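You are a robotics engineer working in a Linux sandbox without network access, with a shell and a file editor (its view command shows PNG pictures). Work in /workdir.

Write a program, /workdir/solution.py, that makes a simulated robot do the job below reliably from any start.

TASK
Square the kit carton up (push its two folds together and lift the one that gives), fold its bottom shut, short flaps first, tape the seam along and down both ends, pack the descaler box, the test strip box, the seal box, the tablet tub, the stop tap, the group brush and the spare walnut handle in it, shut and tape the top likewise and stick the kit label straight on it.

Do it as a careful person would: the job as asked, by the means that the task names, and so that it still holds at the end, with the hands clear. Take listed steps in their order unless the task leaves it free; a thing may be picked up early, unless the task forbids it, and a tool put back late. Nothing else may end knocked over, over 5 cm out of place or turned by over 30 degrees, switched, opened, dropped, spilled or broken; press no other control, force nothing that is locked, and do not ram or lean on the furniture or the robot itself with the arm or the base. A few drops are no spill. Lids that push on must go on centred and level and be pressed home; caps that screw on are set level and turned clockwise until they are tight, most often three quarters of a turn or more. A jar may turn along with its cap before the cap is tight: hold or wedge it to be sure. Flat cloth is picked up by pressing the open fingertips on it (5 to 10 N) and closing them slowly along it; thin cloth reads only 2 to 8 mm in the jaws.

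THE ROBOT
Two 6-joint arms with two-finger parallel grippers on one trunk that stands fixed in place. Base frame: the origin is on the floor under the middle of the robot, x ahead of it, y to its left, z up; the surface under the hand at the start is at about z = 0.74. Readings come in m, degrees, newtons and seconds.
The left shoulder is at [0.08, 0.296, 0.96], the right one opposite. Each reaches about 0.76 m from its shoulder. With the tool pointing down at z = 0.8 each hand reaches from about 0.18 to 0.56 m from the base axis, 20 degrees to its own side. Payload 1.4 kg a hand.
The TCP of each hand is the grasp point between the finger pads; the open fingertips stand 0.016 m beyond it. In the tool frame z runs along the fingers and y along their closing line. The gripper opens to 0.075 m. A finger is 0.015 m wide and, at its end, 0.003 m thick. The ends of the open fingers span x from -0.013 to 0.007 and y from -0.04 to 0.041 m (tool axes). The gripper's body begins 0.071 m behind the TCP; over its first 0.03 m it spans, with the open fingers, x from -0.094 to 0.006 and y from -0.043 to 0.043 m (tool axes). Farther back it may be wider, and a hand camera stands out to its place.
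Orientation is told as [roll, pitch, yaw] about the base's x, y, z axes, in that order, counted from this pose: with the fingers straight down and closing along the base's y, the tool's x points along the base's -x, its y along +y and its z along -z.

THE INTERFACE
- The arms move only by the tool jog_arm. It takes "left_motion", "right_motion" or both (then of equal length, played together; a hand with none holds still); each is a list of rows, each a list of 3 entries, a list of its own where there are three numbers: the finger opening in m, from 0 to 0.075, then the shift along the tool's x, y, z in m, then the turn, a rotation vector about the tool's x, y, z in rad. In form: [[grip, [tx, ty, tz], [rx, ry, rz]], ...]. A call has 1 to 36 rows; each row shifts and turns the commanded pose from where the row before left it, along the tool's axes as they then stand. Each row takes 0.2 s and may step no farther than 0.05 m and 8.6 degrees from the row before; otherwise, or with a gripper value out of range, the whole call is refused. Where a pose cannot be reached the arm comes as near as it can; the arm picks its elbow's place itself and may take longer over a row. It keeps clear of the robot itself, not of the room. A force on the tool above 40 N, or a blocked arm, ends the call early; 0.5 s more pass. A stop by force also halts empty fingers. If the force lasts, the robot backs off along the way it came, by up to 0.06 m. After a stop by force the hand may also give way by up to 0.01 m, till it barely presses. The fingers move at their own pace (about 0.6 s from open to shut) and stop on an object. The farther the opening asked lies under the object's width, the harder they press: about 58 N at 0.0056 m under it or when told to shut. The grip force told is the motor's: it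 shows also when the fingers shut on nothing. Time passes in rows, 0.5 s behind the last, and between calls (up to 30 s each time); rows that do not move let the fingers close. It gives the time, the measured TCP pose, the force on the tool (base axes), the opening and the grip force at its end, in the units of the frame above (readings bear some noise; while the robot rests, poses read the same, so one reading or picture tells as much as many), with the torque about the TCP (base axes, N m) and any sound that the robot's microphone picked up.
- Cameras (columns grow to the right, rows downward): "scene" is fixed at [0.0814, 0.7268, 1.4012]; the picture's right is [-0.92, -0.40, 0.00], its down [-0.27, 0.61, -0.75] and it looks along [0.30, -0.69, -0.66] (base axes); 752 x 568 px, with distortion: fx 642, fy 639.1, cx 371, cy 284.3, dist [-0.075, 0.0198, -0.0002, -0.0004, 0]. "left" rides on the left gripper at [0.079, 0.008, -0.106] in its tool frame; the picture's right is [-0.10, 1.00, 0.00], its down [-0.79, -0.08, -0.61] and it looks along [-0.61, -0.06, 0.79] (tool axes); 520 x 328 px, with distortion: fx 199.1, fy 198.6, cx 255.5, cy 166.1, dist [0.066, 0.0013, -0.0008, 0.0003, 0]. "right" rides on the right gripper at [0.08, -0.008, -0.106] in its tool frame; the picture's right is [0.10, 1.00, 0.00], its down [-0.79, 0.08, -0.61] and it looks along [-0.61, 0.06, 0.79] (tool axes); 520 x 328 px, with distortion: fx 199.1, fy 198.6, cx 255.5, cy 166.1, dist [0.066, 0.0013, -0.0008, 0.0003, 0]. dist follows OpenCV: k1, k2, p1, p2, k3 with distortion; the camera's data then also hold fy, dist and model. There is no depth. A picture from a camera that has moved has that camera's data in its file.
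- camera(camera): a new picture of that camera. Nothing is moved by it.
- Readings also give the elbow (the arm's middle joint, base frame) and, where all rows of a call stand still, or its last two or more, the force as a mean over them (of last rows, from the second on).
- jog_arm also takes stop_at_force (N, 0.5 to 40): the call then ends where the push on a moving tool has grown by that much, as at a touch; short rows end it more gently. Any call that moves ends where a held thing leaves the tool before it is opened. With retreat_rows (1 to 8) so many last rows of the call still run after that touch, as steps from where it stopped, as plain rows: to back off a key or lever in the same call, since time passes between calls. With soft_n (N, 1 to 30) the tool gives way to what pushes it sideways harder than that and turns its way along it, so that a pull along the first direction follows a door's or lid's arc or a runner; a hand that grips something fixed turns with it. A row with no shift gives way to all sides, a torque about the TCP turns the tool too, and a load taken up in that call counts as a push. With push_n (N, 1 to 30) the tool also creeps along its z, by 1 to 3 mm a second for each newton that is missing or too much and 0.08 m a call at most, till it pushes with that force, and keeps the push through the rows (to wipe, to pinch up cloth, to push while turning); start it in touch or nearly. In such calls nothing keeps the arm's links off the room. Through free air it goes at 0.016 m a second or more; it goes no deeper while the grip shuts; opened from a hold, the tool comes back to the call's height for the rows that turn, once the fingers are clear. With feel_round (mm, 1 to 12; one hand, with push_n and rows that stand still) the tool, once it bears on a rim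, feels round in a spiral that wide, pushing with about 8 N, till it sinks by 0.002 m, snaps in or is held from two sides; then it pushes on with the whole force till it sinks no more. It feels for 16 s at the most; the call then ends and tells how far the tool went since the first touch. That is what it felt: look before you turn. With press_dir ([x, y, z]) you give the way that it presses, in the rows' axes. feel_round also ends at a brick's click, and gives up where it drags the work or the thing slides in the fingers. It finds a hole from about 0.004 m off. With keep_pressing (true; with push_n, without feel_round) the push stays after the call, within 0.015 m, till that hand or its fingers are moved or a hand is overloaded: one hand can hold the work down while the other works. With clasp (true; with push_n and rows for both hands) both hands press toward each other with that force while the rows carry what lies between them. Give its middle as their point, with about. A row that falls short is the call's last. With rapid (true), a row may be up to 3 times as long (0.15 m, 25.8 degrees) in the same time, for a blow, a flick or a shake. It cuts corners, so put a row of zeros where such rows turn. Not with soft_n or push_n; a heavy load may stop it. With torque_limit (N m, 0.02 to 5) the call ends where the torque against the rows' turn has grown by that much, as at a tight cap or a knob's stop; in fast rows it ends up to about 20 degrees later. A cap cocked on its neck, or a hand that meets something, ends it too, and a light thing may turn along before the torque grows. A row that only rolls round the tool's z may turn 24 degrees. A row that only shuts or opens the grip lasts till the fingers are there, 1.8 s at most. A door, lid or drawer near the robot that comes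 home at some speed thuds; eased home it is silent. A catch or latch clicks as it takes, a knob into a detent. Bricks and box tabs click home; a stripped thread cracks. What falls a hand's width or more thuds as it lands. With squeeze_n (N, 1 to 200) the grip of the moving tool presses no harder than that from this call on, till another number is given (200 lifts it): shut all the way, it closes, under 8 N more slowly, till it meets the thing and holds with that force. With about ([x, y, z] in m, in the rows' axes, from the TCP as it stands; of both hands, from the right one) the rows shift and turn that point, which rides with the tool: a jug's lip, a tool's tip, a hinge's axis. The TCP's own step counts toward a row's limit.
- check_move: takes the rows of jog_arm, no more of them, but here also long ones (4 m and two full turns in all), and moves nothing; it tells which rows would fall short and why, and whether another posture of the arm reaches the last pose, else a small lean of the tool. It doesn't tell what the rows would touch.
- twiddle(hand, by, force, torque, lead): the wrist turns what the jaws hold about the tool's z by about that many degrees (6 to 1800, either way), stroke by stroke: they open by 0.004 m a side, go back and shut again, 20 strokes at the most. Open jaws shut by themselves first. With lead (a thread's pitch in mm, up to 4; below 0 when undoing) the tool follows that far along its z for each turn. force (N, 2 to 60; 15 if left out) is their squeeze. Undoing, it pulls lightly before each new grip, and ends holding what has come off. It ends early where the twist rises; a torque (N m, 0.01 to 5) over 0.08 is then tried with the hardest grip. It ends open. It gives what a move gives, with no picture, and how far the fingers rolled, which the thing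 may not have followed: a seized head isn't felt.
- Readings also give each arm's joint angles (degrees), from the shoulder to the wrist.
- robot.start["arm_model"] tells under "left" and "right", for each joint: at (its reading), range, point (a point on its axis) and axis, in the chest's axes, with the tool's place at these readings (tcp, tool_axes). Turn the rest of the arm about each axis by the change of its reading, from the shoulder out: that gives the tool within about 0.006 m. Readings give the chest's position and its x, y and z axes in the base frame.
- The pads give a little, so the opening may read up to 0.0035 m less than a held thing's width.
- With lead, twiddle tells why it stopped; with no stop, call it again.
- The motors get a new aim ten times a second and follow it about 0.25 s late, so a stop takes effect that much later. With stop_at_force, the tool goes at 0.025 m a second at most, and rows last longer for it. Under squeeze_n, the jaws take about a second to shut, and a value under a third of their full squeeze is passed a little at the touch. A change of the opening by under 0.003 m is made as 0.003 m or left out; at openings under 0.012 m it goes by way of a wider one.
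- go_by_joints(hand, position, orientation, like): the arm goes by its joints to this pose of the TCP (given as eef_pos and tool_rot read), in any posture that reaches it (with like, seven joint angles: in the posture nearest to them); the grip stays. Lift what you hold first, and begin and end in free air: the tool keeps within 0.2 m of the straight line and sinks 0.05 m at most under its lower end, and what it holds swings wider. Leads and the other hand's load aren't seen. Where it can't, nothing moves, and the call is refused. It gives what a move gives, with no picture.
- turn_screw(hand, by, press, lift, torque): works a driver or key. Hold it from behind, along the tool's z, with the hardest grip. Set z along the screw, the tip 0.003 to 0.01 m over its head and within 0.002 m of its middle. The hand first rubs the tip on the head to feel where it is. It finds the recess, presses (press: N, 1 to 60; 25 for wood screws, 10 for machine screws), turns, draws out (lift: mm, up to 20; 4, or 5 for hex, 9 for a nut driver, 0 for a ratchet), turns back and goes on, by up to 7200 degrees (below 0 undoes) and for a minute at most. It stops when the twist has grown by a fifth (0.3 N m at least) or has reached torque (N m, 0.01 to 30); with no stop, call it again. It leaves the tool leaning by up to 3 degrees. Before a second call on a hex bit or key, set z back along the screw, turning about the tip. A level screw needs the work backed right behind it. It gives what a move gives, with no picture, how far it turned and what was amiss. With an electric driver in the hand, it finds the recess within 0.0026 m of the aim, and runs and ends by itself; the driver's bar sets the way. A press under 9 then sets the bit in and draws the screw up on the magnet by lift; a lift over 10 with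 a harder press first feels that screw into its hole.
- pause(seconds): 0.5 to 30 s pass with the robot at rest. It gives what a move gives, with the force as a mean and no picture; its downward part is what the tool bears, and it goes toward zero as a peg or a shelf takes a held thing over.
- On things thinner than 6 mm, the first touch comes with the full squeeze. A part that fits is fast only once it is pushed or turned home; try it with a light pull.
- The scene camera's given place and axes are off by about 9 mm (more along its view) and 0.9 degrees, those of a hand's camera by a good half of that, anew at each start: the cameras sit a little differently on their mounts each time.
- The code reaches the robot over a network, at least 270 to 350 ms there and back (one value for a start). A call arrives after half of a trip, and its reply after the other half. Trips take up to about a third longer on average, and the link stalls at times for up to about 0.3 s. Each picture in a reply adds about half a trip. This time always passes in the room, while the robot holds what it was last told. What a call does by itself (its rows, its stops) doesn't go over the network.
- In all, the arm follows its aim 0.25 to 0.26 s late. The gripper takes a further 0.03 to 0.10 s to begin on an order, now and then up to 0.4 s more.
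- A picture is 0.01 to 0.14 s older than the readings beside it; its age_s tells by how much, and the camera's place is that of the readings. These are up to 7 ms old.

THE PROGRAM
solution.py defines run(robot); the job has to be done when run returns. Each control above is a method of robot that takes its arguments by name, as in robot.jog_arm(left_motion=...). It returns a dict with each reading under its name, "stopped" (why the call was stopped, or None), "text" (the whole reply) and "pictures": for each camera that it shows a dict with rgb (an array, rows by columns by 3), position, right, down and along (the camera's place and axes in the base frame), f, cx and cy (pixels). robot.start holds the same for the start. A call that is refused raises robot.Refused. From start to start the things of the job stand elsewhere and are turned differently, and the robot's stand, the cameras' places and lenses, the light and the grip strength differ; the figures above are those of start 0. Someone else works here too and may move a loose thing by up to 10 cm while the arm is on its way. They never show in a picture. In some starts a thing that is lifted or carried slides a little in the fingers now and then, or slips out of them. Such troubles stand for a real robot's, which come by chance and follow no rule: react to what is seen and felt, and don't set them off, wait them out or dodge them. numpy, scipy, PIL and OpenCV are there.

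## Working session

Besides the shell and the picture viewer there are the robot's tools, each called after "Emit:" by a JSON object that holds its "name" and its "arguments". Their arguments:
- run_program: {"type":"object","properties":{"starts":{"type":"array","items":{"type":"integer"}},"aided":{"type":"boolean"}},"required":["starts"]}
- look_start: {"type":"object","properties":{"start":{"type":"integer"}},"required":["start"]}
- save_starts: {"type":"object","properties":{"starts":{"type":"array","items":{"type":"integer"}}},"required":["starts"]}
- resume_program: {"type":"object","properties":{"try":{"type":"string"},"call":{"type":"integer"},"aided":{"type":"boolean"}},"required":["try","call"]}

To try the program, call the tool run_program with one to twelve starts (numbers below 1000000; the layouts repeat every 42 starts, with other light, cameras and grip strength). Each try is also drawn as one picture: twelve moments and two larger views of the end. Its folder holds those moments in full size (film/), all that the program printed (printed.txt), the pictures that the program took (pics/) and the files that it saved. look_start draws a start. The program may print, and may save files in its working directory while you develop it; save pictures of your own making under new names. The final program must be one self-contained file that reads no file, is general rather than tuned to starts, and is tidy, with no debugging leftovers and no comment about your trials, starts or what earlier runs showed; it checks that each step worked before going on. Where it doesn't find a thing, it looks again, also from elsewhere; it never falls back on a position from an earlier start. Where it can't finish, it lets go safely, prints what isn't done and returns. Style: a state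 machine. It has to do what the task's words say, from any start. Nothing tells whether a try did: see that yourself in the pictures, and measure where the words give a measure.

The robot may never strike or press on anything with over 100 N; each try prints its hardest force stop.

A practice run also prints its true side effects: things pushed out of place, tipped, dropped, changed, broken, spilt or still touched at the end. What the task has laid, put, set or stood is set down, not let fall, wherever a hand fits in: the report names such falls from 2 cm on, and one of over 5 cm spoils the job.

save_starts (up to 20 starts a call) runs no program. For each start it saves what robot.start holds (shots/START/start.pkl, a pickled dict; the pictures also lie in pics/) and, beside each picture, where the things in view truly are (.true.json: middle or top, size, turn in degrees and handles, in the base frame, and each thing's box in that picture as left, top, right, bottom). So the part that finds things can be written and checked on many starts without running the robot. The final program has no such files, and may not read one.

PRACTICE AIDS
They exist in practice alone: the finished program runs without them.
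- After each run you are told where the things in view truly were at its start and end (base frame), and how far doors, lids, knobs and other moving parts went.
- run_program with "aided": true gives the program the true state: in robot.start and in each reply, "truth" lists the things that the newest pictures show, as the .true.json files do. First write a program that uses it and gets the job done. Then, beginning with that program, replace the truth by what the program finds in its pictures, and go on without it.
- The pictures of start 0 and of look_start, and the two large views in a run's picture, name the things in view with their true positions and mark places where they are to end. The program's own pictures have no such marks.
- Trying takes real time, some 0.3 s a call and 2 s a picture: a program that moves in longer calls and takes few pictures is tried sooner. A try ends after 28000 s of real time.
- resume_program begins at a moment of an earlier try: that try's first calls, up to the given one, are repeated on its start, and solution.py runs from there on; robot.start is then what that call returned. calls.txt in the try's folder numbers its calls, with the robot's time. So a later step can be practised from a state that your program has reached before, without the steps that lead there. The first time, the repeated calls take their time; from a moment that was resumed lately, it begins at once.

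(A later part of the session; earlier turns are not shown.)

```bash
cd /workdir && cat src/camera.py src/survey.py
```

```text
# ---------------------------------------------------------------- cameras and their calibration

HAND_CAMERA = vec(0.08, 0, -0.106)
FINGER_HULL = ((0.017, (-0.013, 0.008), (-0.001, 0.005)), (-0.03, (-0.04, 0.012), (-0.001, 0.02)),
               (-0.075, (-0.09, 0.012), (-0.012, 0.028)))


class Picture:
    """A picture with the lens's distortion taken out. Its camera's place and axes are those told
    until a calibration sets them."""

    def __init__(self, shot, hand=None):
        self.focus, self.centre = vec(shot["f"], shot.get("fy", shot["f"])), vec(shot["cx"], shot["cy"])
        K = np.array([[self.focus[0], 0, self.centre[0]], [0, self.focus[1], self.centre[1]], [0, 0, 1]])
        rgb = np.asarray(shot["rgb"], np.uint8)
        maps = cv2.initUndistortRectifyMap(K, vec(*shot.get("dist", [0] * 5)), None, K, rgb.shape[1::-1], cv2.CV_32FC1)
        self.rgb = cv2.remap(rgb, *maps, cv2.INTER_CUBIC, borderMode=cv2.BORDER_REPLICATE)
        self.hidden = 1 - cv2.remap(np.ones(rgb.shape[:2], np.uint8), *maps, cv2.INTER_NEAREST)
        self.place = vec(*shot["position"])
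        self.axes = Rot.from_matrix(np.column_stack([shot["right"], shot["down"], shot["along"]])).as_matrix()
        self.name, self.mount = "scene", (self.place, self.axes)
        self.labels, self.trust = None, 1.0
        if hand is not None:
            p, R = hand.reading.p, hand.reading.R
            self.name, self.q = hand.name, hand.q - GIVE * hand.torque
            self.mount = R.T @ (self.place - p), R.T @ self.axes
            self.hidden[int(0.72 * len(rgb)):] = 1
            for side in (-1, 1):
                finger = [[x, side * (hand.gap / 2 + y), z] for z, xs, ys in FINGER_HULL for x in xs for y in ys]
                outline = cv2.convexHull(self.project(p + np.array(finger) @ R.T)[0].astype(np.int32))
                cv2.fillConvexPoly(self.hidden, outline, 1)
                cv2.polylines(self.hidden, [outline], True, 1, 14)

    def project(self, points):
        """Pixels and depths of points."""
        local = (points - self.place) @ self.axes
        return local[..., :2] / np.maximum(local[..., 2:], 0.01) * self.focus + self.centre, local[..., 2]

    def hide(self, middles, radii):
        """Marks what these balls may cover."""
        pixels, depths = self.project(middles)
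        for pixel, depth, radius, distance in zip(pixels, depths, radii, norm(middles - self.place)):
            if depth > 0.3 * distance:
                size = 1.25 * radius * self.focus[0] * distance / depth ** 2
                cv2.circle(self.hidden, pixel.astype(int).tolist(), int(size) + 2, 1, -1)

    def facing(self, blocks):
        """The pixels that look at one of these blocks."""
        pixels = np.dstack(np.meshgrid(*(np.arange(1.5, size, 4) for size in self.rgb.shape[1::-1])))
        rays = np.dstack([(pixels - self.centre) / self.focus, np.ones(pixels.shape[:2])]) @ self.axes.T
        met = np.any([blocked(self.place, rays, obstacle) for obstacle in blocks], 0)
        return cv2.resize(np.uint8(met), self.rgb.shape[1::-1], interpolation=cv2.INTER_NEAREST)

    def sample(self, image, points):
        """An image of this picture's size at a grid of points; 0 outside of it."""
        pixels, depths = self.project(points)
        pixels[depths < 0.03] = -9
        return cv2.remap(image, pixels.astype(np.float32), None, cv2.INTER_LINEAR)

    def features(self):
        """Rays to the picture's features, in the camera's axes, and their looks."""
        grey = cv2.cvtColor(self.rgb, cv2.COLOR_RGB2GRAY)
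        points, looks = cv2.SIFT_create(1200, contrastThreshold=0.015).detectAndCompute(grey, 1 - self.hidden)
        if len(points) < 2:
            return np.zeros((2, 3)), np.zeros((2, 128), np.float32)
        flat = (np.array([point.pt for point in points]) - 0.25 - self.centre) / self.focus
        return unit(np.c_[flat, np.ones(len(flat))]), np.sqrt(looks / looks.sum(1)[:, None])


def match_features(pictures):
    """For the features that two pictures share: both pictures' numbers and both rays."""
    features = [picture.features() for picture in pictures]
    found = []
    for a, (rays_a, looks_a) in enumerate(features):
        for b, (rays_b, looks_b) in enumerate(features[:a]):
            if norm(pictures[a].place - pictures[b].place) < 0.03:
                continue
            likeness = looks_a @ looks_b.T
            i, j = np.arange(len(likeness)), likeness.argmax(1)
            best, mutual = likeness[i, j], likeness.argmax(0)[j] == i
            likeness[i, j] = -1
            good = mutual & (1 - best < 0.64 * (1 - likeness.max(1))) & (norm(rays_a - rays_b[j]) > 0.015)
            if good.sum() >= 6:
                found.append((np.full(good.sum(), a), np.full(good.sum(), b), rays_a[good], rays_b[j[good]]))
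    if not found:
        raise Trouble("the pictures have nothing in common")
    return [np.concatenate(part) for part in zip(*found)]


def epipolar_system(places, axes, matches, scale):
    """Normal equations for shifting and turning each camera so that matched rays meet, and by what they miss."""
    A, B, rays_a, rays_b = matches
    a, b = np.einsum("nij,nj->ni", axes[A], rays_a), np.einsum("nij,nj->ni", axes[B], rays_b)
    length = norm(places[B] - places[A], keepdims=True)
    t = (places[B] - places[A]) / length
    ab, ta, tb = np.cross(a, b), np.cross(t, a), np.cross(t, b)
    size = np.sqrt((ta ** 2 + tb ** 2).sum(1, keepdims=True) + 0.01)
    miss = (t * ab).sum(1, keepdims=True)
    by_shift = (ab - t * miss) / length
    slopes = np.hstack([-by_shift, np.cross(tb, a), by_shift, np.cross(b, ta)]) / size
    miss = (miss / size)[:, 0]
    weight = 0.3 / (1 + (miss / scale) ** 2) / scale
    columns = np.hstack([A[:, None] * 6 + np.arange(6), B[:, None] * 6 + np.arange(6)])
    J = sparse.csr_matrix(((slopes * weight[:, None]).ravel(), columns.ravel(), np.arange(len(miss) + 1) * 12),
                          shape=(len(miss), 6 * len(places)))
    return (J.T @ J).toarray(), J.T @ (weight * miss), miss


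class Calibration:
    """How far cameras and arms are from where they are read, in mm and degrees: each camera's shift and turn
    on its mount, then for each arm its joints' offsets and the TCP's error in a middle posture."""
    SPREAD = np.r_[4, 4, 9, [0.6] * 3, ([3, 3, 6] + [0.4] * 3 + [0.3] * 3 + [3] * 3 + [1.5] * 3) * 2]
    PLACE = {"scene": 0, "left": 6, "right": 21}

    POSTURE = vec(0, 20, 85, 75, 90, 0)

    def __init__(self):
        self.errors = np.zeros(len(self.SPREAD))

    def arm(self, name, errors=None):
        own = (self.errors if errors is None else errors)[self.PLACE[name] + 6:][:9]
        q = self.POSTURE
        return TrueArm(name, own[:6], own[6:] / 1000 + Arm(name).forward(q).p - TrueArm(name, own[:6]).forward(q).p)

    def cameras(self, pictures, errors):
        places, axes = (np.array(part) for part in zip(*(picture.mount for picture in pictures)))
        for name, k in self.PLACE.items():
            own = [i for i, picture in enumerate(pictures) if picture.name == name]
            places[own] += axes[own] @ errors[k:k + 3] / 1000
            axes[own] = axes[own] @ Rot.from_rotvec(errors[k + 3:k + 6], degrees=True).as_matrix()
            if own and name != "scene":
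                p, R = self.arm(name, errors).chain(np.array([pictures[i].q for i in own]))[:2]
                places[own], axes[own] = p + np.einsum("nij,nj->ni", R, places[own]), R @ axes[own]
        return places, axes

    def apply(self, pictures):
        for picture, place, axes in zip(pictures, *self.cameras(pictures, self.errors)):
            picture.place, picture.axes = place, axes

    def fit(self, pictures):
        """Finds the errors from what the pictures share; returns how many matches agree with them."""
        matches = match_features(pictures)
        for scale in np.geomspace(0.08, 0.003, 24):
            places, axes = self.cameras(pictures, self.errors)
            H, g, miss = epipolar_system(places, axes, matches, scale)
            moved = (self.cameras(pictures, self.errors + step) for step in np.eye(len(self.errors)) * 0.01)
            J = np.array([np.c_[p - places, rotvec(R @ axes.transpose(0, 2, 1))].ravel() / 0.01 for p, R in moved])
            self.errors -= np.linalg.solve(J @ H @ J.T + np.diag(self.SPREAD ** -2), J @ g + self.errors / self.SPREAD ** 2)
        self.apply(pictures)
        return (np.abs(miss) < 0.005).sum()


def view_of(target, distance, azimuth, elevation, roll=0.0, dip=14.0):
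    """The pose in which a hand's camera looks this way at the target, with the fingers pointing `dip` under it."""
    way = cos(elevation) * heading(azimuth) - sin(elevation) * Z
    R = turn(way, roll) @ tool_axes(way, -sin(elevation) * heading(azimuth) - cos(elevation) * Z) @ turn(Y, dip)
    return Pose(target - distance * way - R @ HAND_CAMERA, R)


def in_view(pose, points):
    """The share of these points that a hand's camera shows from this pose."""
    down, right, depth = (((points - pose.p) @ pose.R - HAND_CAMERA) @ turn(Y, -37.6)).T * [[-1], [1], [1]]
    eye = pose.p + pose.R @ HAND_CAMERA
    return np.mean((-0.7 * depth < down) & (down < 0.1 * depth) & (np.abs(right) < 1.1 * depth) & ~blocked(eye, points - eye, STAND[0]))


# ---------------------------------------------------------------- looking

def parked(hand):
    return Pose(vec(0.27, 0.42 * hand.arm.side, 0.99), DOWN)


class Watcher(Rig):
    """The robot with what it has seen of the table."""

    def __init__(self, robot):
        super().__init__(robot)
        self.calibration = Calibration()
        self.table_tones, self.edges = {}, None
        self.carton, self.or_else, self.astray = None, [], []
        self.items = kit_items()
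        self.gun, self.label, self.leaflet = tools()

    def standing_about(self, without=()):
        return [thing for thing in (self.gun, self.label, self.leaflet, *self.items)
                if thing.at is not None and thing not in without]

    def obstacles(self, without=()):
        if self.carton is None:
            return [block(vec(0.6, 0), 0, (0.9, 1.6, 0.1)), block(vec(0.82, 0), 0, (0.4, 1.0, 0.32))]
        blocks = [thing.block() for thing in self.standing_about(without)]
        if "opening" in without:
            return blocks + self.carton.panels()[::3] + self.carton.panels()[1::3]
        return blocks + [self.carton.block()] * ("carton" not in without)

    def on_the_table(self, points, inside=0.0):
        return ((points[..., :2] > self.edges[0] + inside) & (points[..., :2] < self.edges[1] - inside)).all(-1)

    def picture(self, hand=None):
        name = hand.name if hand else "scene"
        picture = Picture(self.take({**self.reply, "heard": None, **self.robot.camera(camera=name)})["pictures"][name], hand)
        self.calibration.apply([picture])
        for other in self.hands.values():
            if other is not hand:
                middles, radii = other.balls()
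                picture.hide(middles[0], radii)
        if name in self.table_tones:
            classify(picture, self.table_tones[name])
        return picture

    def park(self, *hands):
        for hand in hands:
            self.swing(hand, parked(hand))

    def make_way(self, hand, aside=0.25):
        """Parks the other arm, unless it is so far on its own side."""
        other = self.other(hand)
        if other.aim.p[1] * other.arm.side < aside and not other.holds:
            self.park(other)

    def tour(self, hand, poses):
        """Pictures from these poses, taken in a short order."""
        pictures, poses = [], list(poses)
        while poses:
            pose = poses.pop(int(np.argmin([joint_distance(hand.q, hand.arm.solve(pose)) for pose in poses])))
            self.swing(hand, pose)
            self.pause(0.5)
            pictures.append(self.picture(hand))
        return pictures

    def overview(self, hand):
        """Poses from which a hand's camera shows its half of the table."""
        s = hand.arm.side
        return [view_of(on_table((x, s * y)), 0.36, s * azimuth, elevation) for x, y, azimuth, elevation in
                ((0.28, 0.0, -40, 72), (0.48, 0.0, -30, 65), (0.6, 0.22, -10, 60), (0.3, 0.3, 0, 76), (0.45, 0.45, 20, 68))]

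    def calibrate(self):
        """Looks at the room from many postures and learns from it where cameras and hands truly are."""
        self.park(self.left, self.right)
        pictures = [self.picture()]
        chance = np.random.default_rng(int(self.reply["time_s"] // 60) + 1)
        for hand in self.hands.values():
            poses = self.overview(hand)
            while len(poses) < 16:
                target = chance.uniform((0.45, -0.25, TABLE), (0.85, 0.25, 0.95))
                way = target - chance.uniform((0.15, -0.15, 0.92), (0.55, 0.5, 1.25)) * [1, hand.arm.side, 1]
                pose = view_of(target, norm(way), bearing(way), np.degrees(np.arcsin(-way[2] / norm(way))), chance.uniform(-100, 100))
                if hand.arm.reach(pose) > 8 and self.room(hand, hand.arm.inverse(pose))[0] > 0.04:
                    poses.append(pose)
            pictures += self.tour(hand, poses)
            self.park(hand)
        if self.calibration.fit(pictures) < 1000:
            raise Trouble("the cameras could not be calibrated")
        for hand in self.hands.values():
            hand.arm = self.calibration.arm(hand.name)
            hand.aim = hand.arm.forward(hand.wanted)
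        for name in Calibration.PLACE:
            self.table_tones[name] = table_tone([picture for picture in pictures if picture.name == name])
        for picture in pictures:
            classify(picture, self.table_tones[picture.name])
        self.edges = table_edges(pictures)
        return pictures

    def spot(self, thing, pictures, near=vec(0.5, 0), within=0.6):
        """Whether the pictures show a thing round this place. If so, it is known to be there."""
        big = [other.block() for other in self.standing_about([thing]) if other not in self.items]

        def allowed(points):
            return np.all([self.on_the_table(points, -0.02)] + [distance_to(points, obstacle) > 0 for obstacle in big], 0)
        return thing.find(pictures, near, within, allowed)

    def seek(self, *things, pictures=()):
        """Finds things wherever they are, if need be in new pictures from all round."""
        missing = [thing for thing in things if not (pictures and self.spot(thing, pictures))]
        pictures = []
        for hand in self.hands.values():
            if missing and not len(hand.held):
                poses = [pose + (self.clear_height() - min(pose.tip[2], self.clear_height())) * Z for pose in self.overview(hand)]
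                pictures += self.tour(hand, [pose for pose in poses if self.ease({hand: [pose]}) > 0.005])
                self.park(hand)
                missing = [thing for thing in missing if not (pictures and self.spot(thing, pictures))]
        if missing:
            raise Trouble("not found: " + ", ".join(thing.name for thing in missing))

    def clear_height(self):
        return TABLE + 0.05 + (self.carton.block()[2][2] if self.carton else 0.1)

    def take_view(self, hand, points, farthest=0.4, aside=0.12):
        """Takes a hand, so far to its own side of them, to where its camera shows these points."""
        self.make_way(hand, 0.0)
        s, middle = hand.arm.side, (points.min(0) + points.max(0)) / 2
        poses = {choice: view_of(middle + s * choice[0] * Y, farthest - choice[1], -s * choice[2], choice[3], dip=choice[4])
                 for choice in product((0.0, 0.12), (0, 0.05, 0.1), range(-45, 91, 15), (38, 50, 62, 74), (14, 24))}
        choices = [choice for choice, pose in poses.items() if s * (pose.p - middle)[1] > aside]
        choice, _ = self.easiest(choices, lambda choice: {hand: [poses[choice]]}, gap=OPEN, cost=lambda choice:
                                 0.05 * (1 - in_view(poses[choice], points)) + choice[1] / 20 + abs(choice[3] - 62) / 4000)
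        self.swing(hand, poses[choice].opened(OPEN))

    def look_for(self, hand, thing):
        """Looks for a thing round the place where it was, and then everywhere."""
        self.take_view(hand, thing.block()[0] + thing.size[2] * Z + CORNERS * vec(0.1, 0.1, 0), 0.34, aside=-1.0)
        self.pause(0.5)
        if not self.spot(thing, [self.picture(hand), self.picture()], thing.at, 0.13):
            self.seek(thing)

    def carton_picture(self, hand):
        """A picture that counts less beyond the table, where floor and room may have the carton's colour."""
        picture, (near, far) = self.picture(hand), self.edges
        table = block((near + far) / 2, 0, (*(far - near - 0.016), 0.001))
        picture.trust = 0.25 + 0.75 * picture.facing([table, self.leaflet.block()])
        return picture

    def see_carton(self):
        """Looks at the carton from both sides: it is as expected, or else like the other guess that fits best."""
        expected = [self.carton, *self.or_else]
        pictures, hands = [], [hand for hand in self.hands.values() if not hand.holds]
        for attempt, farthest in enumerate((0.4, 0.5, 0.45)):
            for hand in hands:
                self.take_view(hand, np.vstack(self.carton.parts()), farthest)
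            self.pause(0.5)
            pictures = pictures[-3:] + [self.carton_picture(hand) for hand in (*hands, None)]
            guesses = [*expected, *(guess.sought(pictures) for guess in expected if attempt)]
            fits = [guess.fitted(pictures) for guess in guesses]
            carton, fit = max(fits, key=lambda pair: pair[1].support * (1.012 if pair is fits[0] else 1.0))
            agreement = fit.agreement * min(fit.views, 1.0)
            if agreement > 0.65:
                self.carton = carton
            if agreement > 0.8:
                self.or_else = []
                return pictures
        raise Trouble("the carton does not look as it should")
```

```bash
cd /workdir && cat src/things.py
```

```text
# ---------------------------------------------------------------- finding things in pictures

# Tones of the materials as log red/green, log blue/green and log green, less those of the table.
TONES = {"table": [(0, 0, 0), (-0.02, -0.01, -0.6), (0.1, 0.03, 0.1)],
         "green": [(-0.3, -0.26, -0.3), (-0.5, -0.36, -0.9), (-0.15, -0.17, -0.2)],
         "blue": [(-0.1, 0.62, -0.5), (-0.12, 0.48, -0.9)],
         "yellow": [(0.5, -0.95, 0), (0.5, -0.85, -0.7)],
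         "orange": [(0.95, -0.53, -0.4), (0.97, -0.55, -1.1)],
         "cardboard": [(0.56, -0.22, -0.3), (0.54, -0.25, -1.1)],
         "brass": [(0.48, -0.52, -0.5), (0.25, -0.55, -0.7)],
         "tape": [(0.73, -0.5, -0.45)],
         "red": [(1.3, 0.02, -0.8)],
         "walnut": [(0.88, -0.16, -1.0)],
         "black": [(0.3, 0.1, -1.2), (0.25, 0.05, -2.0)],
         "white": [(0.35, 0.12, 0.35), (0.34, 0.05, 0.05)],
         "grey": [(0.33, 0.05, -0.45)]}
MATERIALS = list(TONES) + ["hidden"]
TONE_WEIGHTS = np.float32([1, 1, 0.3])


def tones(picture):
    logs = np.log(cv2.GaussianBlur(picture.rgb.astype(np.float32), (0, 0), 0.7) + 8)
    return np.dstack([logs[..., 0] - logs[..., 1], logs[..., 2] - logs[..., 1], logs[..., 1]])


def grid(xs, ys, height=0.0):
    return np.stack(np.broadcast_arrays(xs[:, None], ys[None], TABLE + height), -1)


def table_tone(pictures):
    """The table's tone in the pictures of one camera."""
    points = grid(np.arange(0.3, 0.62, 0.01), np.arange(-0.5, 0.5, 0.01))
    seen = np.vstack([picture.sample(tones(picture), points)[picture.sample(1 - picture.hidden, points) > 0]
                      for picture in pictures])
    green = seen[(seen[:, 0] - 0.5 * seen[:, 1] < -0.05) & (seen[:, 1] < 0.1) & (seen[:, 2] > 3.8)]
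    return np.median(green, 0) if len(green) > 50 else vec(-0.34, -0.15, 5.05)


def classify(picture, table):
    """Gives each pixel the number of its material."""
    picture.hidden |= picture.facing([grown(part, 0.006) for part in STAND[:2]])
    own = (tones(picture) - np.float32(table)) * TONE_WEIGHTS
    known = np.float32(sum(TONES.values(), [])) * TONE_WEIGHTS
    numbers = np.repeat(np.arange(len(TONES)), [len(some) for some in TONES.values()])
    picture.labels = np.uint8(numbers[(own @ known.T - (known ** 2).sum(1) / 2).argmax(-1)])
    picture.labels[picture.hidden > 0] = MATERIALS.index("hidden")


def showing(picture, *materials):
    return np.isin(picture.labels, [MATERIALS.index(name) for name in materials])


def evidence(picture, materials, others=-0.3):
    """How much each pixel speaks for a thing of these materials. Print on it and its blurred rim count as its own,
    and so does what shows through the carton's opening."""
    own = cv2.morphologyEx(np.uint8(showing(picture, *materials)), cv2.MORPH_CLOSE, np.ones((5, 5), np.uint8))
    if "cardboard" in materials:
        _, patches, sizes, _ = cv2.connectedComponentsWithStats(1 - (own | picture.hidden))
        own |= (patches > 0) & (sizes[patches, cv2.CC_STAT_AREA] < 0.02 * own.size) & ~showing(picture, "table", "white", "grey")
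    rim = (cv2.dilate(own, np.ones((3, 3), np.uint8)) > 0) & (others > -0.5)
    worth = np.select([picture.hidden > 0, own > 0, showing(picture, "table"), rim], [0, 1, -1, 1], others)
    return cv2.GaussianBlur(np.float32(worth * picture.trust), (0, 0), 1.0)


def slab(x0, x1, half, z0, z1):
    return np.array([[x, y, z] for x in (x0, x1) for y in (-half, half) for z in (z0, z1)])


def disc(x, y, radius, z0, z1):
    return np.array([vec(x, y, z) + radius * heading(a) for a in range(0, 360, 20) for z in (z0, z1)])


class Window:
    """The part of a picture round some convex parts, enlarged, with what each pixel is worth."""

    def __init__(self, picture, parts, worth):
        self.picture = picture
        pixels, depths = picture.project(np.vstack(parts))
        margin = 0.03 * picture.focus[0] / max(depths.min(), 0.05)
        self.corner = np.maximum(pixels.min(0) - margin, 0)
        extent = np.maximum(np.minimum(pixels.max(0) + margin, picture.rgb.shape[1::-1]) - self.corner, 1)
        self.zoom = np.clip(300 / extent.max(), 1, 4)
        cut = lambda image: cv2.warpAffine(image, self.zoom * np.c_[np.eye(2), -self.corner], (extent * self.zoom).astype(int))
        self.shown = cut(np.float32((picture.hidden == 0) * picture.trust)) * (depths.min() > 0.03)
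        self.seen = float(np.vdot(self.cover(parts), self.shown))
        whole = cv2.contourArea(cv2.convexHull(np.float32(pixels))) * self.zoom ** 2
        self.share = min(1.0, self.seen / max(min(whole, sum(map(cv2.contourArea, self.outlines(parts))) / 256), 1))
        self.worth = cut(worth(picture)) if self.seen > 100 else None

    def outlines(self, parts):
        return [cv2.convexHull(np.clip((self.picture.project(part)[0] - self.corner) * self.zoom * 16, -1e5, 1e5).astype(np.int32))
                for part in parts]

    def cover(self, parts):
        mask = np.zeros(self.shown.shape, np.float32)
        for outline in self.outlines(parts):
            cv2.fillConvexPoly(mask, outline, 1, cv2.LINE_8, 4)
        return mask


@dataclass
class Fit:
    """Fitted values, how many pixels speak for them, their share of the outline, and how many whole views there are."""
    values: np.ndarray
    support: float = 0.0
    agreement: float = 0.0
    views: float = 0.0


def fit_outline(parts_of, values, steps, pictures, materials, others=-0.3):
    """Changes the values, in ever smaller steps, till the outline of parts_of(values) lies on the materials."""
    values, steps = vec(*values), vec(*steps)
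    windows = [Window(picture, parts_of(values), lambda picture: evidence(picture, materials, others)) for picture in pictures]
    windows = sorted((window for window in windows if window.worth is not None),
                     key=lambda window: -window.seen * window.share / window.zoom ** 2)[:6]
    if not windows:
        return Fit(values)

    def score(values):
        parts = parts_of(values)
        return sum(float(np.vdot(window.cover(parts), window.worth)) / window.zoom ** 2 for window in windows)

    best = score(values)
    for size in (1, 0.5, 0.25, 0.12):
        for _ in range(8):
            before = best
            for step in np.diag(steps * size)[steps > 0]:
                for sign in (1, -1):
                    other = score(values + sign * step)
                    if other > best:
                        best, values = other, values + sign * step
                        break
            if best == before:
                break
    seen = [float(np.vdot(window.cover(parts_of(values)), window.shown)) for window in windows]
    area = sum(max(now, window.seen) / window.zoom ** 2 for now, window in zip(seen, windows))
    return Fit(values, best, best / area, sum(window.share for window in windows))


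@dataclass(eq=False)
class Thing:
    """A rigid thing, known by the outline of its convex parts in their materials. Its axes stand on the table.
    It is gripped across its y, at `hold` (x and the fingertips' height), where it is `width` wide;
    the line of the jaws may slope by up to `tilt`."""
    name: str
    materials: list
    parts: list
    size: tuple
    others: float = -0.3
    least: float = 0.33
    yaws: range = range(0, 360, 15)
    offset: np.ndarray = 0.0
    leaning: float = 0.0
    hold: tuple = (0.0, 0.005)
    width: float = 0.0
    tilt: float = 0.0
    squeeze: float = 10.0
    weight: float = 0.4
    balls: np.ndarray = None
    at: np.ndarray = None
    yaw: float = 0.0
    misses: int = 0

    def placed(self, values):
        return [on_table(values) + part @ turn(Z, values[2]).T for part in self.parts]

    def block(self):
        middle, axes, half = block(self.at + turn(Z, self.yaw) @ (self.offset + np.zeros(3)), self.yaw, self.size)
        return middle, axes @ turn(X, -self.leaning), half

    def guesses(self, pictures, near, within, allowed):
        """The likeliest places and turns: where the parts' tops show their materials, with something else round them."""
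        cell = 0.004 if self.size[0] < 0.2 else 0.008
        half = int(np.abs(np.vstack(self.parts)[:, :2]).max() * 1.42 / cell) + 5
        xs, ys = (np.arange(-within - half * cell, within + half * cell, cell) + middle for middle in near[:2])
        images = [evidence(picture, self.materials, -1.0) for picture in pictures]
        maps = []
        for part in self.parts:
            points = grid(xs, ys, np.median(part[:, 2]) if self.size[2] < 0.1 else 0.0)
            views = np.array([picture.sample(image, points) * (unit(picture.place - points)[..., 2] > 0.5)
                              for picture, image in zip(pictures, images)])
            maps.append(np.float32(views.sum(0) / (np.abs(views).sum(0) + 0.3)))
        found, barred = [], ~allowed(grid(xs[half:-half], ys[half:-half]))
        for yaw in self.yaws:
            feet = np.zeros((len(self.parts), 2 * half + 1, 2 * half + 1), np.uint8)
            for foot, part in zip(feet, self.parts):
                outline = ((part @ turn(Z, yaw).T)[:, 1::-1] / cell + half) * 16
                cv2.fillConvexPoly(foot, cv2.convexHull(outline.astype(np.int32)), 1, cv2.LINE_8, 4)
            ring = cv2.dilate(feet.max(0), np.ones((9, 9), np.uint8)) - cv2.dilate(feet.max(0), np.ones((3, 3), np.uint8))
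            match = sum(cv2.matchTemplate(seen, np.float32(foot / feet.sum() - ring / ring.sum() / len(maps)), cv2.TM_CCORR)
                        for seen, foot in zip(maps, feet))
            match[barred] = -9
            i, j = np.unravel_index(match.argmax(), match.shape)
            found.append((match[i, j], xs[i + half], ys[j + half], yaw))
        found.sort(reverse=True)
        return [found[0][1:]] + [guess[1:] for guess in found if abs(wrap(guess[3] - found[0][3])) > 60][:1]

    def fit(self, pictures, guess):
        steps = (0.004, 0.004, min(6.0, 0.5 / self.size[0]) * (len(self.yaws) > 1))
        return fit_outline(self.placed, guess, steps, pictures, self.materials, self.others)

    def find(self, pictures, near, within, allowed):
        """Looks for the thing round a place; tells whether it was seen."""
        fits = [self.fit(pictures, guess) for guess in self.guesses(pictures, near, within, allowed)]
        fit = max(fits, key=lambda fit: fit.agreement * min(fit.views, 1))
        if fit.agreement * min(fit.views / 0.6, 1) < self.least or fit.views < 0.4 or not allowed(on_table(fit.values)):
            return False
        self.at, self.yaw = on_table(fit.values), wrap(fit.values[2])
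        return True

    def confirm(self, pictures):
        """Whether close pictures show the thing about where it is known to be; if so, the place is made exact."""
        fit = self.fit(pictures, vec(*self.at[:2], self.yaw))
        at, yaw = on_table(fit.values), fit.values[2]
        if fit.agreement < 0.45 or fit.views < 0.2 or norm(at - self.at) > 0.012 or abs(yaw - self.yaw) > 12:
            return False
        self.at, self.yaw = at, yaw
        return True


def box_thing(name, material, length, width, height):
    return Thing(name, [material], [slab(-length / 2, length / 2, width / 2, 0, height)], (length, width, height),
                 others=-0.1, yaws=range(0, 180, 15), hold=(0.0, height - 0.018), width=width, tilt=bearing((width, height - 0.006)), squeeze=8.0)


def kit_items():
    return [box_thing("descaler box", "green", 0.095, 0.048, 0.034),
            box_thing("test strip box", "orange", 0.075, 0.034, 0.022),
            box_thing("seal box", "yellow", 0.06, 0.05, 0.026),
            Thing("tablet tub", ["blue"], [disc(0, 0, 0.026, 0.03, 0.039)], (0.052, 0.052, 0.039),
                  others=-0.6, yaws=range(1), hold=(0.0, 0.018), width=0.052),
            Thing("stop tap", ["brass", "red"], [slab(-0.026, 0.026, 0.0105, 0, 0.021), slab(-0.019, 0.019, 0.005, 0.03, 0.036)],
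                  (0.052, 0.024, 0.036), others=0.0, yaws=range(0, 180, 15), width=0.022, tilt=18.0, squeeze=20.0, weight=1.0),
            Thing("group brush", ["black"], [slab(-0.0635, 0.04, 0.006, 0.001, 0.012), slab(0.04, 0.0635, 0.009, 0, 0.026)],
                  (0.127, 0.022, 0.03), others=0.6, hold=(0.01, 0.003), width=0.013, tilt=28.0, squeeze=20.0),
            Thing("spare walnut handle", ["walnut"], [slab(-0.0575, 0.01, 0.013, 0.002, 0.026), slab(0.01, 0.042, 0.009, 0.005, 0.023),
                                                      slab(0.042, 0.0575, 0.004, 0.01, 0.018)],
                  (0.115, 0.032, 0.028), others=0.6, hold=(-0.008, 0.005), width=0.03, tilt=43.0, squeeze=20.0)]


def tools():
    facing = range(-135, -44, 9)
    leaflet = np.vstack([slab(-0.21, 0.21, 0.096, 0, 0), slab(-0.21, 0.21, 0, 0.265, 0.265) + 0.07 * Y])
    gun_balls = np.array([[x, 0, 0.029, 0.018] for x in (-0.05, -0.02, 0.01, 0.04)]
                         + [[x, y, 0.029, 0.032] for x, y in ((0.075, 0.005), (0.19, -0.018), (0.228, -0.024))]
                         + [[0.135 + 0.03 * cos(a), 0.027 + 0.03 * sin(a), 0.029, 0.032] for a in range(0, 360, 60)])
    return [Thing("tape gun", ["blue"], [slab(-0.06, 0.06, 0.011, 0.014, 0.044), disc(0.135, 0.027, 0.037, 0.05, 0.055)],
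                  (0.307, 0.125, 0.058), others=-0.6, offset=vec(0.094, 0.018, 0),
                  hold=(0.04, 0.008), width=0.022, squeeze=200.0, weight=4.0, balls=gun_balls),
            Thing("label", ["white"], [slab(-0.038, 0.038, 0.057, 0.075, 0.075)], (0.12, 0.148, 0.075),
                  others=-0.8, least=0.55, yaws=facing, offset=0.012 * Y),
            Thing("leaflet", ["white", "grey"], [leaflet], (0.42, 0.17, 0.36), others=0.0, yaws=facing, leaning=25.0)]


def table_edges(pictures):
    """The table's near right and far left corner."""
    xs, ys = np.arange(0.05, 0.9, 0.005), np.arange(-0.5, 0.9, 0.005)
    seen = sum(picture.sample(np.float32(showing(picture, "table")), grid(xs, ys)) for picture in pictures) > 1.5
    near, left = xs[np.argmax(seen.sum(1) > 30)], ys[::-1][np.argmax(seen.sum(0)[::-1] > 25)]
    return vec(near, left - 1.29), vec(near + 0.68, left)


# ---------------------------------------------------------------- the carton

LENGTH, WIDTH, FLAP, BOARD = 0.24, 0.17, 0.086, 0.004
LONG_HINGE, SHORT_HINGE = 0.051, 0.047      # from the walls' middle
CARTON = ["cardboard", "tape"]


@dataclass(frozen=True, eq=False)
class Carton:
    """The carton's pose and shape. Its long walls run along `yaw`, to the right, and meet the short ones at
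    `skew` degrees. Lying, `at` is under the lowest wall's middle; standing, under the tube's middle.
    `folds` tells how far the near, right, far and left flap are folded at the end that is up, or lying, that
    faces the robot. `shut` tells whether the other end is closed."""
    at: np.ndarray
    yaw: float
    skew: float = 2.0
    standing: bool = False
    folds: tuple = (0.0, 0.0, 0.0, 0.0)
    shut: bool = False
    labelled: bool = False

    @property
    def along(self):
        return heading(self.yaw)

    @property
    def across(self):
        return heading(self.yaw + 90)

    @property
    def middle(self):
        if self.standing:
            return self.at + (LONG_HINGE + (BOARD / 2 if self.shut else FLAP)) * Z
        return self.at + BOARD * Z + WIDTH / 2 * (cos(self.skew) * self.along + sin(self.skew) * Z)

    @property
    def top(self):
        return self.middle + (LONG_HINGE + BOARD / 2) * Z

    @property
    def values(self):
        return vec(*self.at[:2], self.yaw, self.skew, *self.folds[::2])

    def changed(self, values):
        return replace(self, at=on_table(values), yaw=values[2], skew=float(np.clip(values[3], 1, 135)),
                       folds=(min(values[4], 90.0), self.folds[1], min(values[5], 90.0), self.folds[3]))

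    def moved(self, x, y, yaw):
        return replace(self, at=on_table((x, y)), yaw=yaw)

    def near(self, other, distance, degrees):
        return norm(self.at - other.at) < distance and abs(self.yaw - other.yaw) < degrees

    def towards(self, other, share):
        return self.changed(self.values + share * (other.values - self.values))

    def way_to(self, *goals):
        """This carton on its way to these places in turn, in small steps."""
        way = [self]
        for goal in goals:
            count = int(max(norm(goal.at - way[-1].at) / 0.012, abs(goal.yaw - way[-1].yaw) / 4)) + 1
            way += [way[-1].towards(goal, share) for share in np.arange(1, count + 1) / count]
        return way

    def panels(self):
        """Walls and flaps, each as its middle, its axes and half its extent."""
        u, middle = self.along, self.middle
        axis, normal = (Z, self.across) if self.standing else (-self.across, Z)
        e = cos(self.skew) * u + sin(self.skew) * normal
        panels = []
        for way, length, offset, hinge, fold in zip((u, e, -u, -e), (LENGTH, WIDTH) * 2,
                                                    (-WIDTH * e, LENGTH * u, WIDTH * e, -LENGTH * u),
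                                                    (LONG_HINGE, SHORT_HINGE) * 2, self.folds):
            inward = np.cross(axis, way)
            wall = middle + offset / 2 - BOARD / 2 * inward
            panels.append((wall, np.column_stack([way, axis, inward]), vec(length / 2, hinge, BOARD / 2)))
            for end, angle in ((axis, fold), (-axis, 90.0 * self.shut)):
                flap = cos(angle) * end + sin(angle) * inward
                panels.append((wall + hinge * end + FLAP / 2 * flap, np.column_stack([way, flap, np.cross(way, flap)]),
                               vec(length / 2 - 0.002, FLAP / 2, BOARD / 2)))
        return panels

    def parts(self):
        return [middle + CORNERS * half @ axes.T for middle, axes, half in self.panels()]

    def block(self):
        local = (np.vstack(self.parts()) - self.at) @ turn(Z, self.yaw)
        low, high = local.min(0), local.max(0)
        return block(self.at + turn(Z, self.yaw) @ (low + high) / 2, self.yaw, (*(high - low)[:2], high[2]))

    def fitted(self, pictures):
        """The carton like this one that suits the pictures best, and its fit."""
        tube, springing = self.folds[1] == 0 and not self.shut, self.folds[1] == 90 and self.folds[0] < 90
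        steps = (0.008, 0.008, 3.0, 6.0 * tube, 10.0 * springing, 10.0 * springing)
        carton, materials = self, CARTON + ["white"] * self.labelled
        for _ in range(4):
            fit = fit_outline(lambda values: self.changed(values).parts(), carton.values, steps, pictures, materials, others=-0.6)
            before, carton = carton, self.changed(fit.values)
            if norm(carton.at - before.at) < 0.005:
                break
        return carton, fit

    def sought(self, pictures):
        """This carton at the place and turn, not far from its own, where the pictures show most of it."""
        images = [evidence(picture, CARTON, -0.6) for picture in pictures]
        middles = grid(*(np.arange(-0.24, 0.25, 0.02) + middle for middle in self.at[:2])).reshape(-1, 3)
        points = np.vstack([middle + 0.8 * CORNERS[::2] * half @ axes.T for middle, axes, half in self.panels()]) - self.at
        turns = range(-40, 41, 8)
        worth = np.array([sum(picture.sample(image, middles[:, None] + points @ turn(Z, by).T).sum(1)
                              for picture, image in zip(pictures, images)) for by in turns])
        i, j = np.unravel_index(worth.argmax(), worth.shape)
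        return self.moved(*middles[j, :2], self.yaw + turns[i])


def flat_carton(pictures, allowed):
    """Searches the table for the flat carton."""
    sheet = Thing("carton", ["cardboard"], [slab(-0.12, 0.29, 0.135, 0, 0.01)], (0.41, 0.27, 0.01), yaws=range(-135, -44, 6))
    x, y, yaw = sheet.guesses(pictures, vec(0.4, 0), 0.25, allowed)[0]
    return Carton(on_table((x, y)), yaw).fitted(pictures)
```

```bash
cd /workdir && cat src/carry.py src/pack.py
```

```text
# ---------------------------------------------------------------- carrying things

LEANS = (0, -15, 15, -28, 28, -36, 36, -43, 42, -47, -51)
TILTS = (0, -10, 10, -18, 18, -28, 28, -36, 36, -43, 43)


def hovering(pose, share=1.0):
    return pose.ahead(-0.04 * share) + 0.035 * share * Z


@dataclass(frozen=True, eq=False)
class Grasp:
    """The tool's pose in a thing's axes, the thing's width there, the opening to come with, how far
    the shutting jaws turn the thing, and whether the fingers come down far enough beside it."""
    pose: Pose
    width: float
    gap: float
    twist: float = 0.0
    deep: bool = True

    def at(self, at, yaw):
        return Pose(at + turn(Z, yaw) @ self.pose.p, turn(Z, yaw) @ self.pose.R)

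    def seat(self, thing):
        """A thing's place and turn once the jaws have shut on it."""
        return thing.at + (turn(Z, thing.yaw) - turn(Z, thing.yaw + self.twist)) @ self.pose.p, thing.yaw + self.twist

    def filled(self, gap):
        return 0.45 * self.width < gap < max(self.width + 0.012, 0.041)


def grasp_of(thing, spin, lean=0.0, tilt=0.0, twist=0, slide=0.0):
    """Unspun, the camera is toward the thing's x. A lean points the fingers toward the camera's side, and a slide
    shifts them that way. A tilt points them sideways; the lower finger then slides over the table as the jaws shut."""
    R = turn(Z, spin) @ turn(X, tilt) @ turn(Y, -lean) @ tool_axes(-Z, X)
    width = thing.size[0] if spin % 180 == 90 else thing.width
    twist = twist * np.interp(width, (0.013, 0.03, 0.05, 0.06), (40, 30, 12, 0))
    corner = max(-0.007 * R[2, 0], 0.013 * R[2, 0])
    tip = max(corner + width / 2 * abs(sin(tilt)) if tilt else max(corner + 0.003, thing.hold[1]), 0.034 - R[2] @ vec(0.085, 0, -0.128))
    height = tip - FINGERTIP * R[2, 2]
    aside = (min(thing.size[2], width) / 2 - height) * np.tan(np.radians(tilt))
    gap = min((width + 0.02 * abs(sin(twist)) / cos(lean) ** 2) / cos(twist) + 0.022, OPEN)
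    pose = Pose(vec(thing.hold[0], 0, height) + turn(Z, spin) @ vec(slide, aside, 0), R)
    return Grasp(pose, width, gap, twist, tip - corner < thing.hold[1] + 0.2 * width)


def square_grasps(thing, leans):
    spins = range(0, 360, 30 if len(thing.yaws) == 1 else 180)
    return (grasp for lean in leans for spin in spins if (grasp := grasp_of(thing, spin, lean)).deep)


def all_grasps(thing, tilts):
    """The plainest first. Short things can also be taken by their ends, and leaning fingers stay short of the middle."""
    round_, rated = len(thing.yaws) == 1, []
    for spin in range(0, 360, 30 if round_ else 90 if thing.size[0] < 0.062 else 180):
        crosswise = spin % 180 == 90 and not round_
        most = max(thing.size[int(crosswise)] / 2 - thing.hold[0] * cos(spin) - 0.018, 0.008)
        rated += [(abs(lean) + 1.5 * abs(tilt) + 30 * abs(twist) + 700 * slide + 35 * crosswise, (spin, lean, tilt, twist, slide))
                  for lean, tilt, twist, slide in product(LEANS, tilts, (0,) if round_ else (0, -1, 1), (0, most / 2, most))
                  if abs(tilt) <= thing.tilt and (lean < -25 or not slide)]
    return (grasp for _, way in sorted(rated) if (grasp := grasp_of(thing, *way)).deep)


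def outline(thing, at, yaw):
    """Points all over the patch of table that a thing covers."""
    xs, ys = (np.linspace(-size / 2, size / 2, int(size / 0.015) + 2) for size in thing.size[:2])
    return at + (grid(xs, ys, -TABLE).reshape(-1, 3) + thing.offset) @ turn(Z, yaw).T


def balls_of(thing, grasp):
    """Balls that cover a held thing, in the tool's axes."""
    balls = thing.balls
    if balls is None:
        radius = max(thing.size[2] / 2, 0.016)
        xs, ys = (np.linspace(-1, 1, int(size / 0.04) + 1) * max(size / 2 - 0.6 * radius, 0) * (size > 0.04) for size in thing.size[:2])
        balls = np.array([[x, y, thing.size[2] / 2, radius] for x in xs for y in ys])
    return np.c_[(balls[:, :3] - grasp.pose.p) @ grasp.pose.R, balls[:, 3]]


class Carrier(Watcher):
    """The robot as it picks things up and sets them down."""

    def grasp_ease(self, hand, thing, grasp, at, yaw):
        pose = grasp.at(at, yaw)
        return self.ease({hand: [pose, hovering(pose)]}, [thing], grasp.gap, floor=0.0, touch=0.008)

    def usable(self, hand, thing, grasps, least):
        """The first of these grasps that leave a hand this margin. An arm that is nearly stretched is unsteady."""
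        def fits(grasp):
            q = hand.arm.inverse(grasp.at(*grasp.seat(thing)))
            return q is not None and (q[2] - 30) / 3000 > least and self.grasp_ease(hand, thing, grasp, *grasp.seat(thing)) > least
        return list(islice(filter(fits, grasps), 14))

    def free_places(self, thing, xs, ys, yaws, keep_out):
        """Places on the table where a thing would lie clear of all others."""
        others = [other.block() for other in self.standing_about([thing])]
        for yaw in yaws:
            middles = grid(xs, ys).reshape(-1, 3)
            points = middles[:, None] + outline(thing, np.zeros(3), yaw)
            gap = np.min([distance_to(points, obstacle) - 0.022 for obstacle in others]
                         + [distance_to(points, obstacle) for obstacle in keep_out + STAND], (0, 2))
            yield from ((at, yaw) for at in middles[(gap > 0) & self.on_the_table(points, 0.012).all(-1)])

    def take_up(self, hand, thing, grasp):
        """Picks a thing up; returns False if it turns out to lie elsewhere or the grip fails."""
        at, yaw = thing.at, thing.yaw
        above = lambda share=1.0: hovering(grasp.at(*grasp.seat(thing)), share).opened(grasp.gap)
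        self.make_way(hand)
        self.swing(hand, above())
        self.pause(0.5)
        if not thing.confirm([self.picture(camera) for camera in ((hand, None) if thing is self.gun else (hand,))]):
            self.look_for(hand, thing)
            thing.yaw = yaw + wrap(thing.yaw - yaw, thing.yaws.stop) * (len(thing.yaws) > 1)
            if norm(thing.at - at) > 0.012 or abs(thing.yaw - yaw) > 12:
                return False
            self.swing(hand, above())
        pose = above(0.0).opened(None)
        for share in (0.6, 0.3) if hand.q[2] < 80 else (0.6,):
            self.move(hand, above(share))
            self.settle(hand)
        self.move(hand, pose, step=0.012)
        if norm(hand.pose.p - pose.p) < 0.008 + 0.012 * abs(pose.R[2, 1]):
            self.set_grip(hand, 0.0, squeeze_n=thing.squeeze)
        if grasp.filled(hand.gap):
            hand.load = thing.weight, (vec(*(thing.offset + np.zeros(3))[:2], thing.size[2] / 2) - grasp.pose.p) @ grasp.pose.R
            self.move(hand, pose, pose + 0.012 * Z, step=0.004)
        if not grasp.filled(hand.gap):
            self.move(hand, pose, step=0.006)
            self.let_go(hand, grasp.gap)
            self.move(hand, hovering(pose))
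            self.look_for(hand, thing)
            thing.misses += norm(thing.at - at) < 0.02
            return False
        hand.holds, hand.held, hand.taken_from = (thing, grasp), balls_of(thing, grasp), grasp.seat(thing)
        thing.at = None
        self.move(hand, hovering(pose, 0.6), step=0.012, carrying=True)
        return True

    def let_go(self, hand, gap):
        """Opens the fingers, no lower than the thing has let the hand come."""
        hand.holds, hand.held, hand.load = None, NO_BALLS, (0.0, np.zeros(3))
        rest = hand.aim.slack() + max(0.0, (hand.pose.p - hand.aim.p)[2] - 0.004) * Z
        self.play({hand: [rest, rest.opened(gap)]})

    def set_down(self, hand, at, yaw):
        thing, grasp = hand.holds
        pose = grasp.at(at, yaw)
        self.swing(hand, hovering(pose, 0.6), carrying=True)
        self.settle(hand, within=0.003, carrying=True)
        self.move(hand, pose + 0.01 * Z, step=0.012, carrying=True)
        self.move(hand, pose, step=0.004)
        thing.at, thing.yaw = at, yaw
        self.let_go(hand, min(grasp.width + 0.016, OPEN))
        self.move(hand, hovering(pose), step=0.02)

    def note_loss(self, hand):
        """What has slipped out of a hand lies about under it, unless it has fallen into the open carton."""
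        (thing, grasp), pose = hand.holds, hand.pose
        hand.holds, hand.held, hand.load = None, NO_BALLS, (0.0, np.zeros(3))
        R = pose.R @ grasp.pose.R.T
        at = on_table(pose.p - R @ grasp.pose.p)
        if not (self.carton.shut and thing in self.items and distance_to(at, self.carton.block()) < -0.01):
            thing.at, thing.yaw = at, bearing(R[:, 0])
            self.astray.append((hand, thing))

    def carry(self, hand, thing, places, ways, suits=lambda at, yaw: True):
        """Takes a thing, by one of the grasps that ways() gives, to the first of these places that the hand
        gets it to and that suits. Returns False if there is none."""
        for _ in range(5):
            grasps = ways()
            grasps = grasps[thing.misses % max(len(grasps), 1):]
            needs = [min(0.008, self.grasp_ease(hand, thing, grasp, *grasp.seat(thing)) - 0.001) for grasp in grasps]
            plans = ((grasp, at, yaw) for at, yaw in places for grasp, need in zip(grasps, needs)
                     if self.grasp_ease(hand, thing, grasp, at, yaw) > need)
            plan = next((plan for plan in plans if suits(*plan[1:])), None)
            if plan is None:
                return False
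            if self.take_up(hand, thing, plan[0]):
                self.set_down(hand, *plan[1:])
                thing.misses = 0
                return True
        raise Trouble(f"the {thing.name} could not be picked up")

    def at_hand(self, thing, at, yaw, leans):
        """Whether the left hand can take a thing from this place with one of these leans."""
        return any(self.grasp_ease(self.left, thing, grasp, at, yaw) > 0.012 for grasp in square_grasps(thing, leans))

    def move_one(self, things, keep_out, leans):
        """Takes one of these items to a place on the left, outside of these zones, where it is at hand with these
        leans, or failing that with any. The right hand passes on what the left one cannot take."""
        xs, ys, yaws = np.arange(0.2, 0.72, 0.015), np.arange(-0.1, 0.58, 0.015), range(-180, 180, 30)
        shoulder, things = self.left.arm.base, sorted(things, key=lambda thing: -thing.at[1])
        tiers = (((0,), 0.007, leans), ((0,), 0.003, leans), ((0,), 0.003, LEANS), (TILTS, 0.007, LEANS), (TILTS, 0.003, LEANS), (TILTS, 0.0, LEANS))
        for (tilts, least, handy), thing in product(tiers, things):
            ways = lambda hand: self.usable(hand, thing, all_grasps(thing, tilts), least)
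            hand = next(filter(ways, self.hands.values()), None)
            if hand is None:
                continue
            places = list(self.free_places(thing, xs, ys, yaws, keep_out if hand is self.left else [self.carton.block()]))
            if hand is self.left:
                places.sort(key=lambda place: max(norm((place[0] - shoulder)[:2]), 0.42) - 0.5 * place[0][1] + 0.3 * place[0][0])
            else:
                places = sorted((place for place in places if place[0][1] > thing.at[1] + 0.04),
                                key=lambda place: norm(place[0] - vec(0.4, 0.1, TABLE)))[:600]
            if self.carry(hand, thing, places, lambda: ways(hand), lambda at, yaw: self.at_hand(thing, at, yaw, handy)):
                return
        raise Trouble("no way to move the " + things[0].name)

    def put_aside(self, keep_out):
        """Takes away the items that lie in these zones or out of the left hand's reach."""
        for _ in range(3 * len(self.items)):
            amiss = [thing for thing in self.standing_about() if thing in self.items and
                     (min(distance_to(outline(thing, thing.at, thing.yaw), zone).min() for zone in keep_out) < -0.006
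                      or not (norm((thing.at - self.left.arm.base)[:2]) < 0.5 or self.at_hand(thing, thing.at, thing.yaw, LEANS)))]
            if not amiss:
                return
            self.move_one(amiss, keep_out, LEANS[:4])
        raise Trouble("the table could not be cleared")

# ---------------------------------------------------------------- packing

FLOOR = 2 * BOARD
UPRIGHT = (1, -4, -9)

# In the order of packing: the shift along the item's own x, the place across the carton and the height of what it
# rests on. All stay near the middle of the carton's length, since the short flaps dip in at its ends as they are folded.
SLOTS = {"descaler box": (0.0, -0.055, 0.0),
         "test strip box": (0.0, 0.058, 0.0),
         "spare walnut handle": (0.004, 0.02, 0.0),
         "group brush": (-0.013, -0.012, 0.0),
         "seal box": (0.0, 0.052, 0.024),
         "tablet tub": (0.0, -0.05, 0.034),
         "stop tap": (0.0, 0.046, 0.05)}


def slot_of(carton, thing, grasp, flip):
    """An item's place and turn in the carton."""
    shift, aside, base = SLOTS[thing.name]
    yaw = carton.yaw + flip - bearing(grasp.pose.R[:, 0])
    return carton.at + shift * heading(yaw) + aside * carton.across + (FLOOR + base) * Z, yaw


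def way_in(carton, thing, grasp, flip, tilt, shoulder):
    """Poses from above the flaps down to an item's slot. The hand is long, so it lies along the carton, and near
    a wall it tilts toward the middle. High up it leans away from the shoulder, to spare the wrist."""
    _, aside, base = SLOTS[thing.name]
    (at, yaw), outward = slot_of(carton, thing, grasp, flip), np.sign(aside) * carton.across
    level, edge, depth = grasp.at(at, yaw), at - thing.width / 2 * outward, carton.block()[2][2] - FLOOR - base

    def turned(axis, degrees):
        return Pose(edge + turn(axis, degrees) @ (level.p - edge), turn(axis, degrees) @ level.R)
    pose, half = (turned(np.cross(outward, Z), share * tilt) for share in (1, 0.4))
    above = turned(np.cross(at - shoulder, Z), 9) + (depth + 0.024) * Z - 0.6 * aside * carton.across
    return [above, half + (depth - 0.06) * Z - 0.4 * aside * carton.across, pose + 0.04 * Z, pose]


class Packer(Taper):
    """The robot as it puts the items into the open carton."""

    def easiest_way_in(self, thing, grasp):
        """The way to an item's slot, and its margin."""
        way = lambda choice: way_in(self.carton, thing, grasp, *choice, self.left.arm.base)
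        choice, ease = self.easiest(list(product((0, 180), range(0, 28, 3))), lambda choice: {self.left: way(choice)},
                                    lambda choice: choice[1] / 2500, without=["opening"], gap=thing.width + 0.004, touch=0.007)
        return way(choice), ease

    def lower_in(self, way):
        """Takes the held item in along this way, lets go of it and comes back out."""
        left, pose = self.left, way[-1]
        self.swing(left, way[0], carrying=True)
        self.settle(left, within=0.003, carrying=True)
        self.move(left, *way[1:-1], step=0.02, carrying=True)
        self.settle(left, carrying=True)
        self.move(left, pose + 0.012 * Z, step=0.012, carrying=True)
        self.move(left, pose, step=0.004)
        self.let_go(left, left.gap + 0.009)
        self.move(left, way[-2], step=0.015)
        self.move(left, way[1], way[0])

    def put_in(self, thing):
        """Sets an item down in its slot, or else makes it readier for that."""
        left = self.left
        grasps = self.usable(left, thing, square_grasps(thing, UPRIGHT), 0.003)
        grasps = grasps[thing.misses % max(len(grasps), 1):]
        ways = ((grasp, *self.easiest_way_in(thing, grasp)) for grasp in grasps)
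        grasp, way = next(((grasp, way) for grasp, way, ease in ways if ease > 0.004), (None, None))
        if grasp is None:
            self.move_one([thing], [grown(self.carton.block(), 0.06)], [-4])
        elif self.take_up(left, thing, grasp):
            self.lower_in(way)
```

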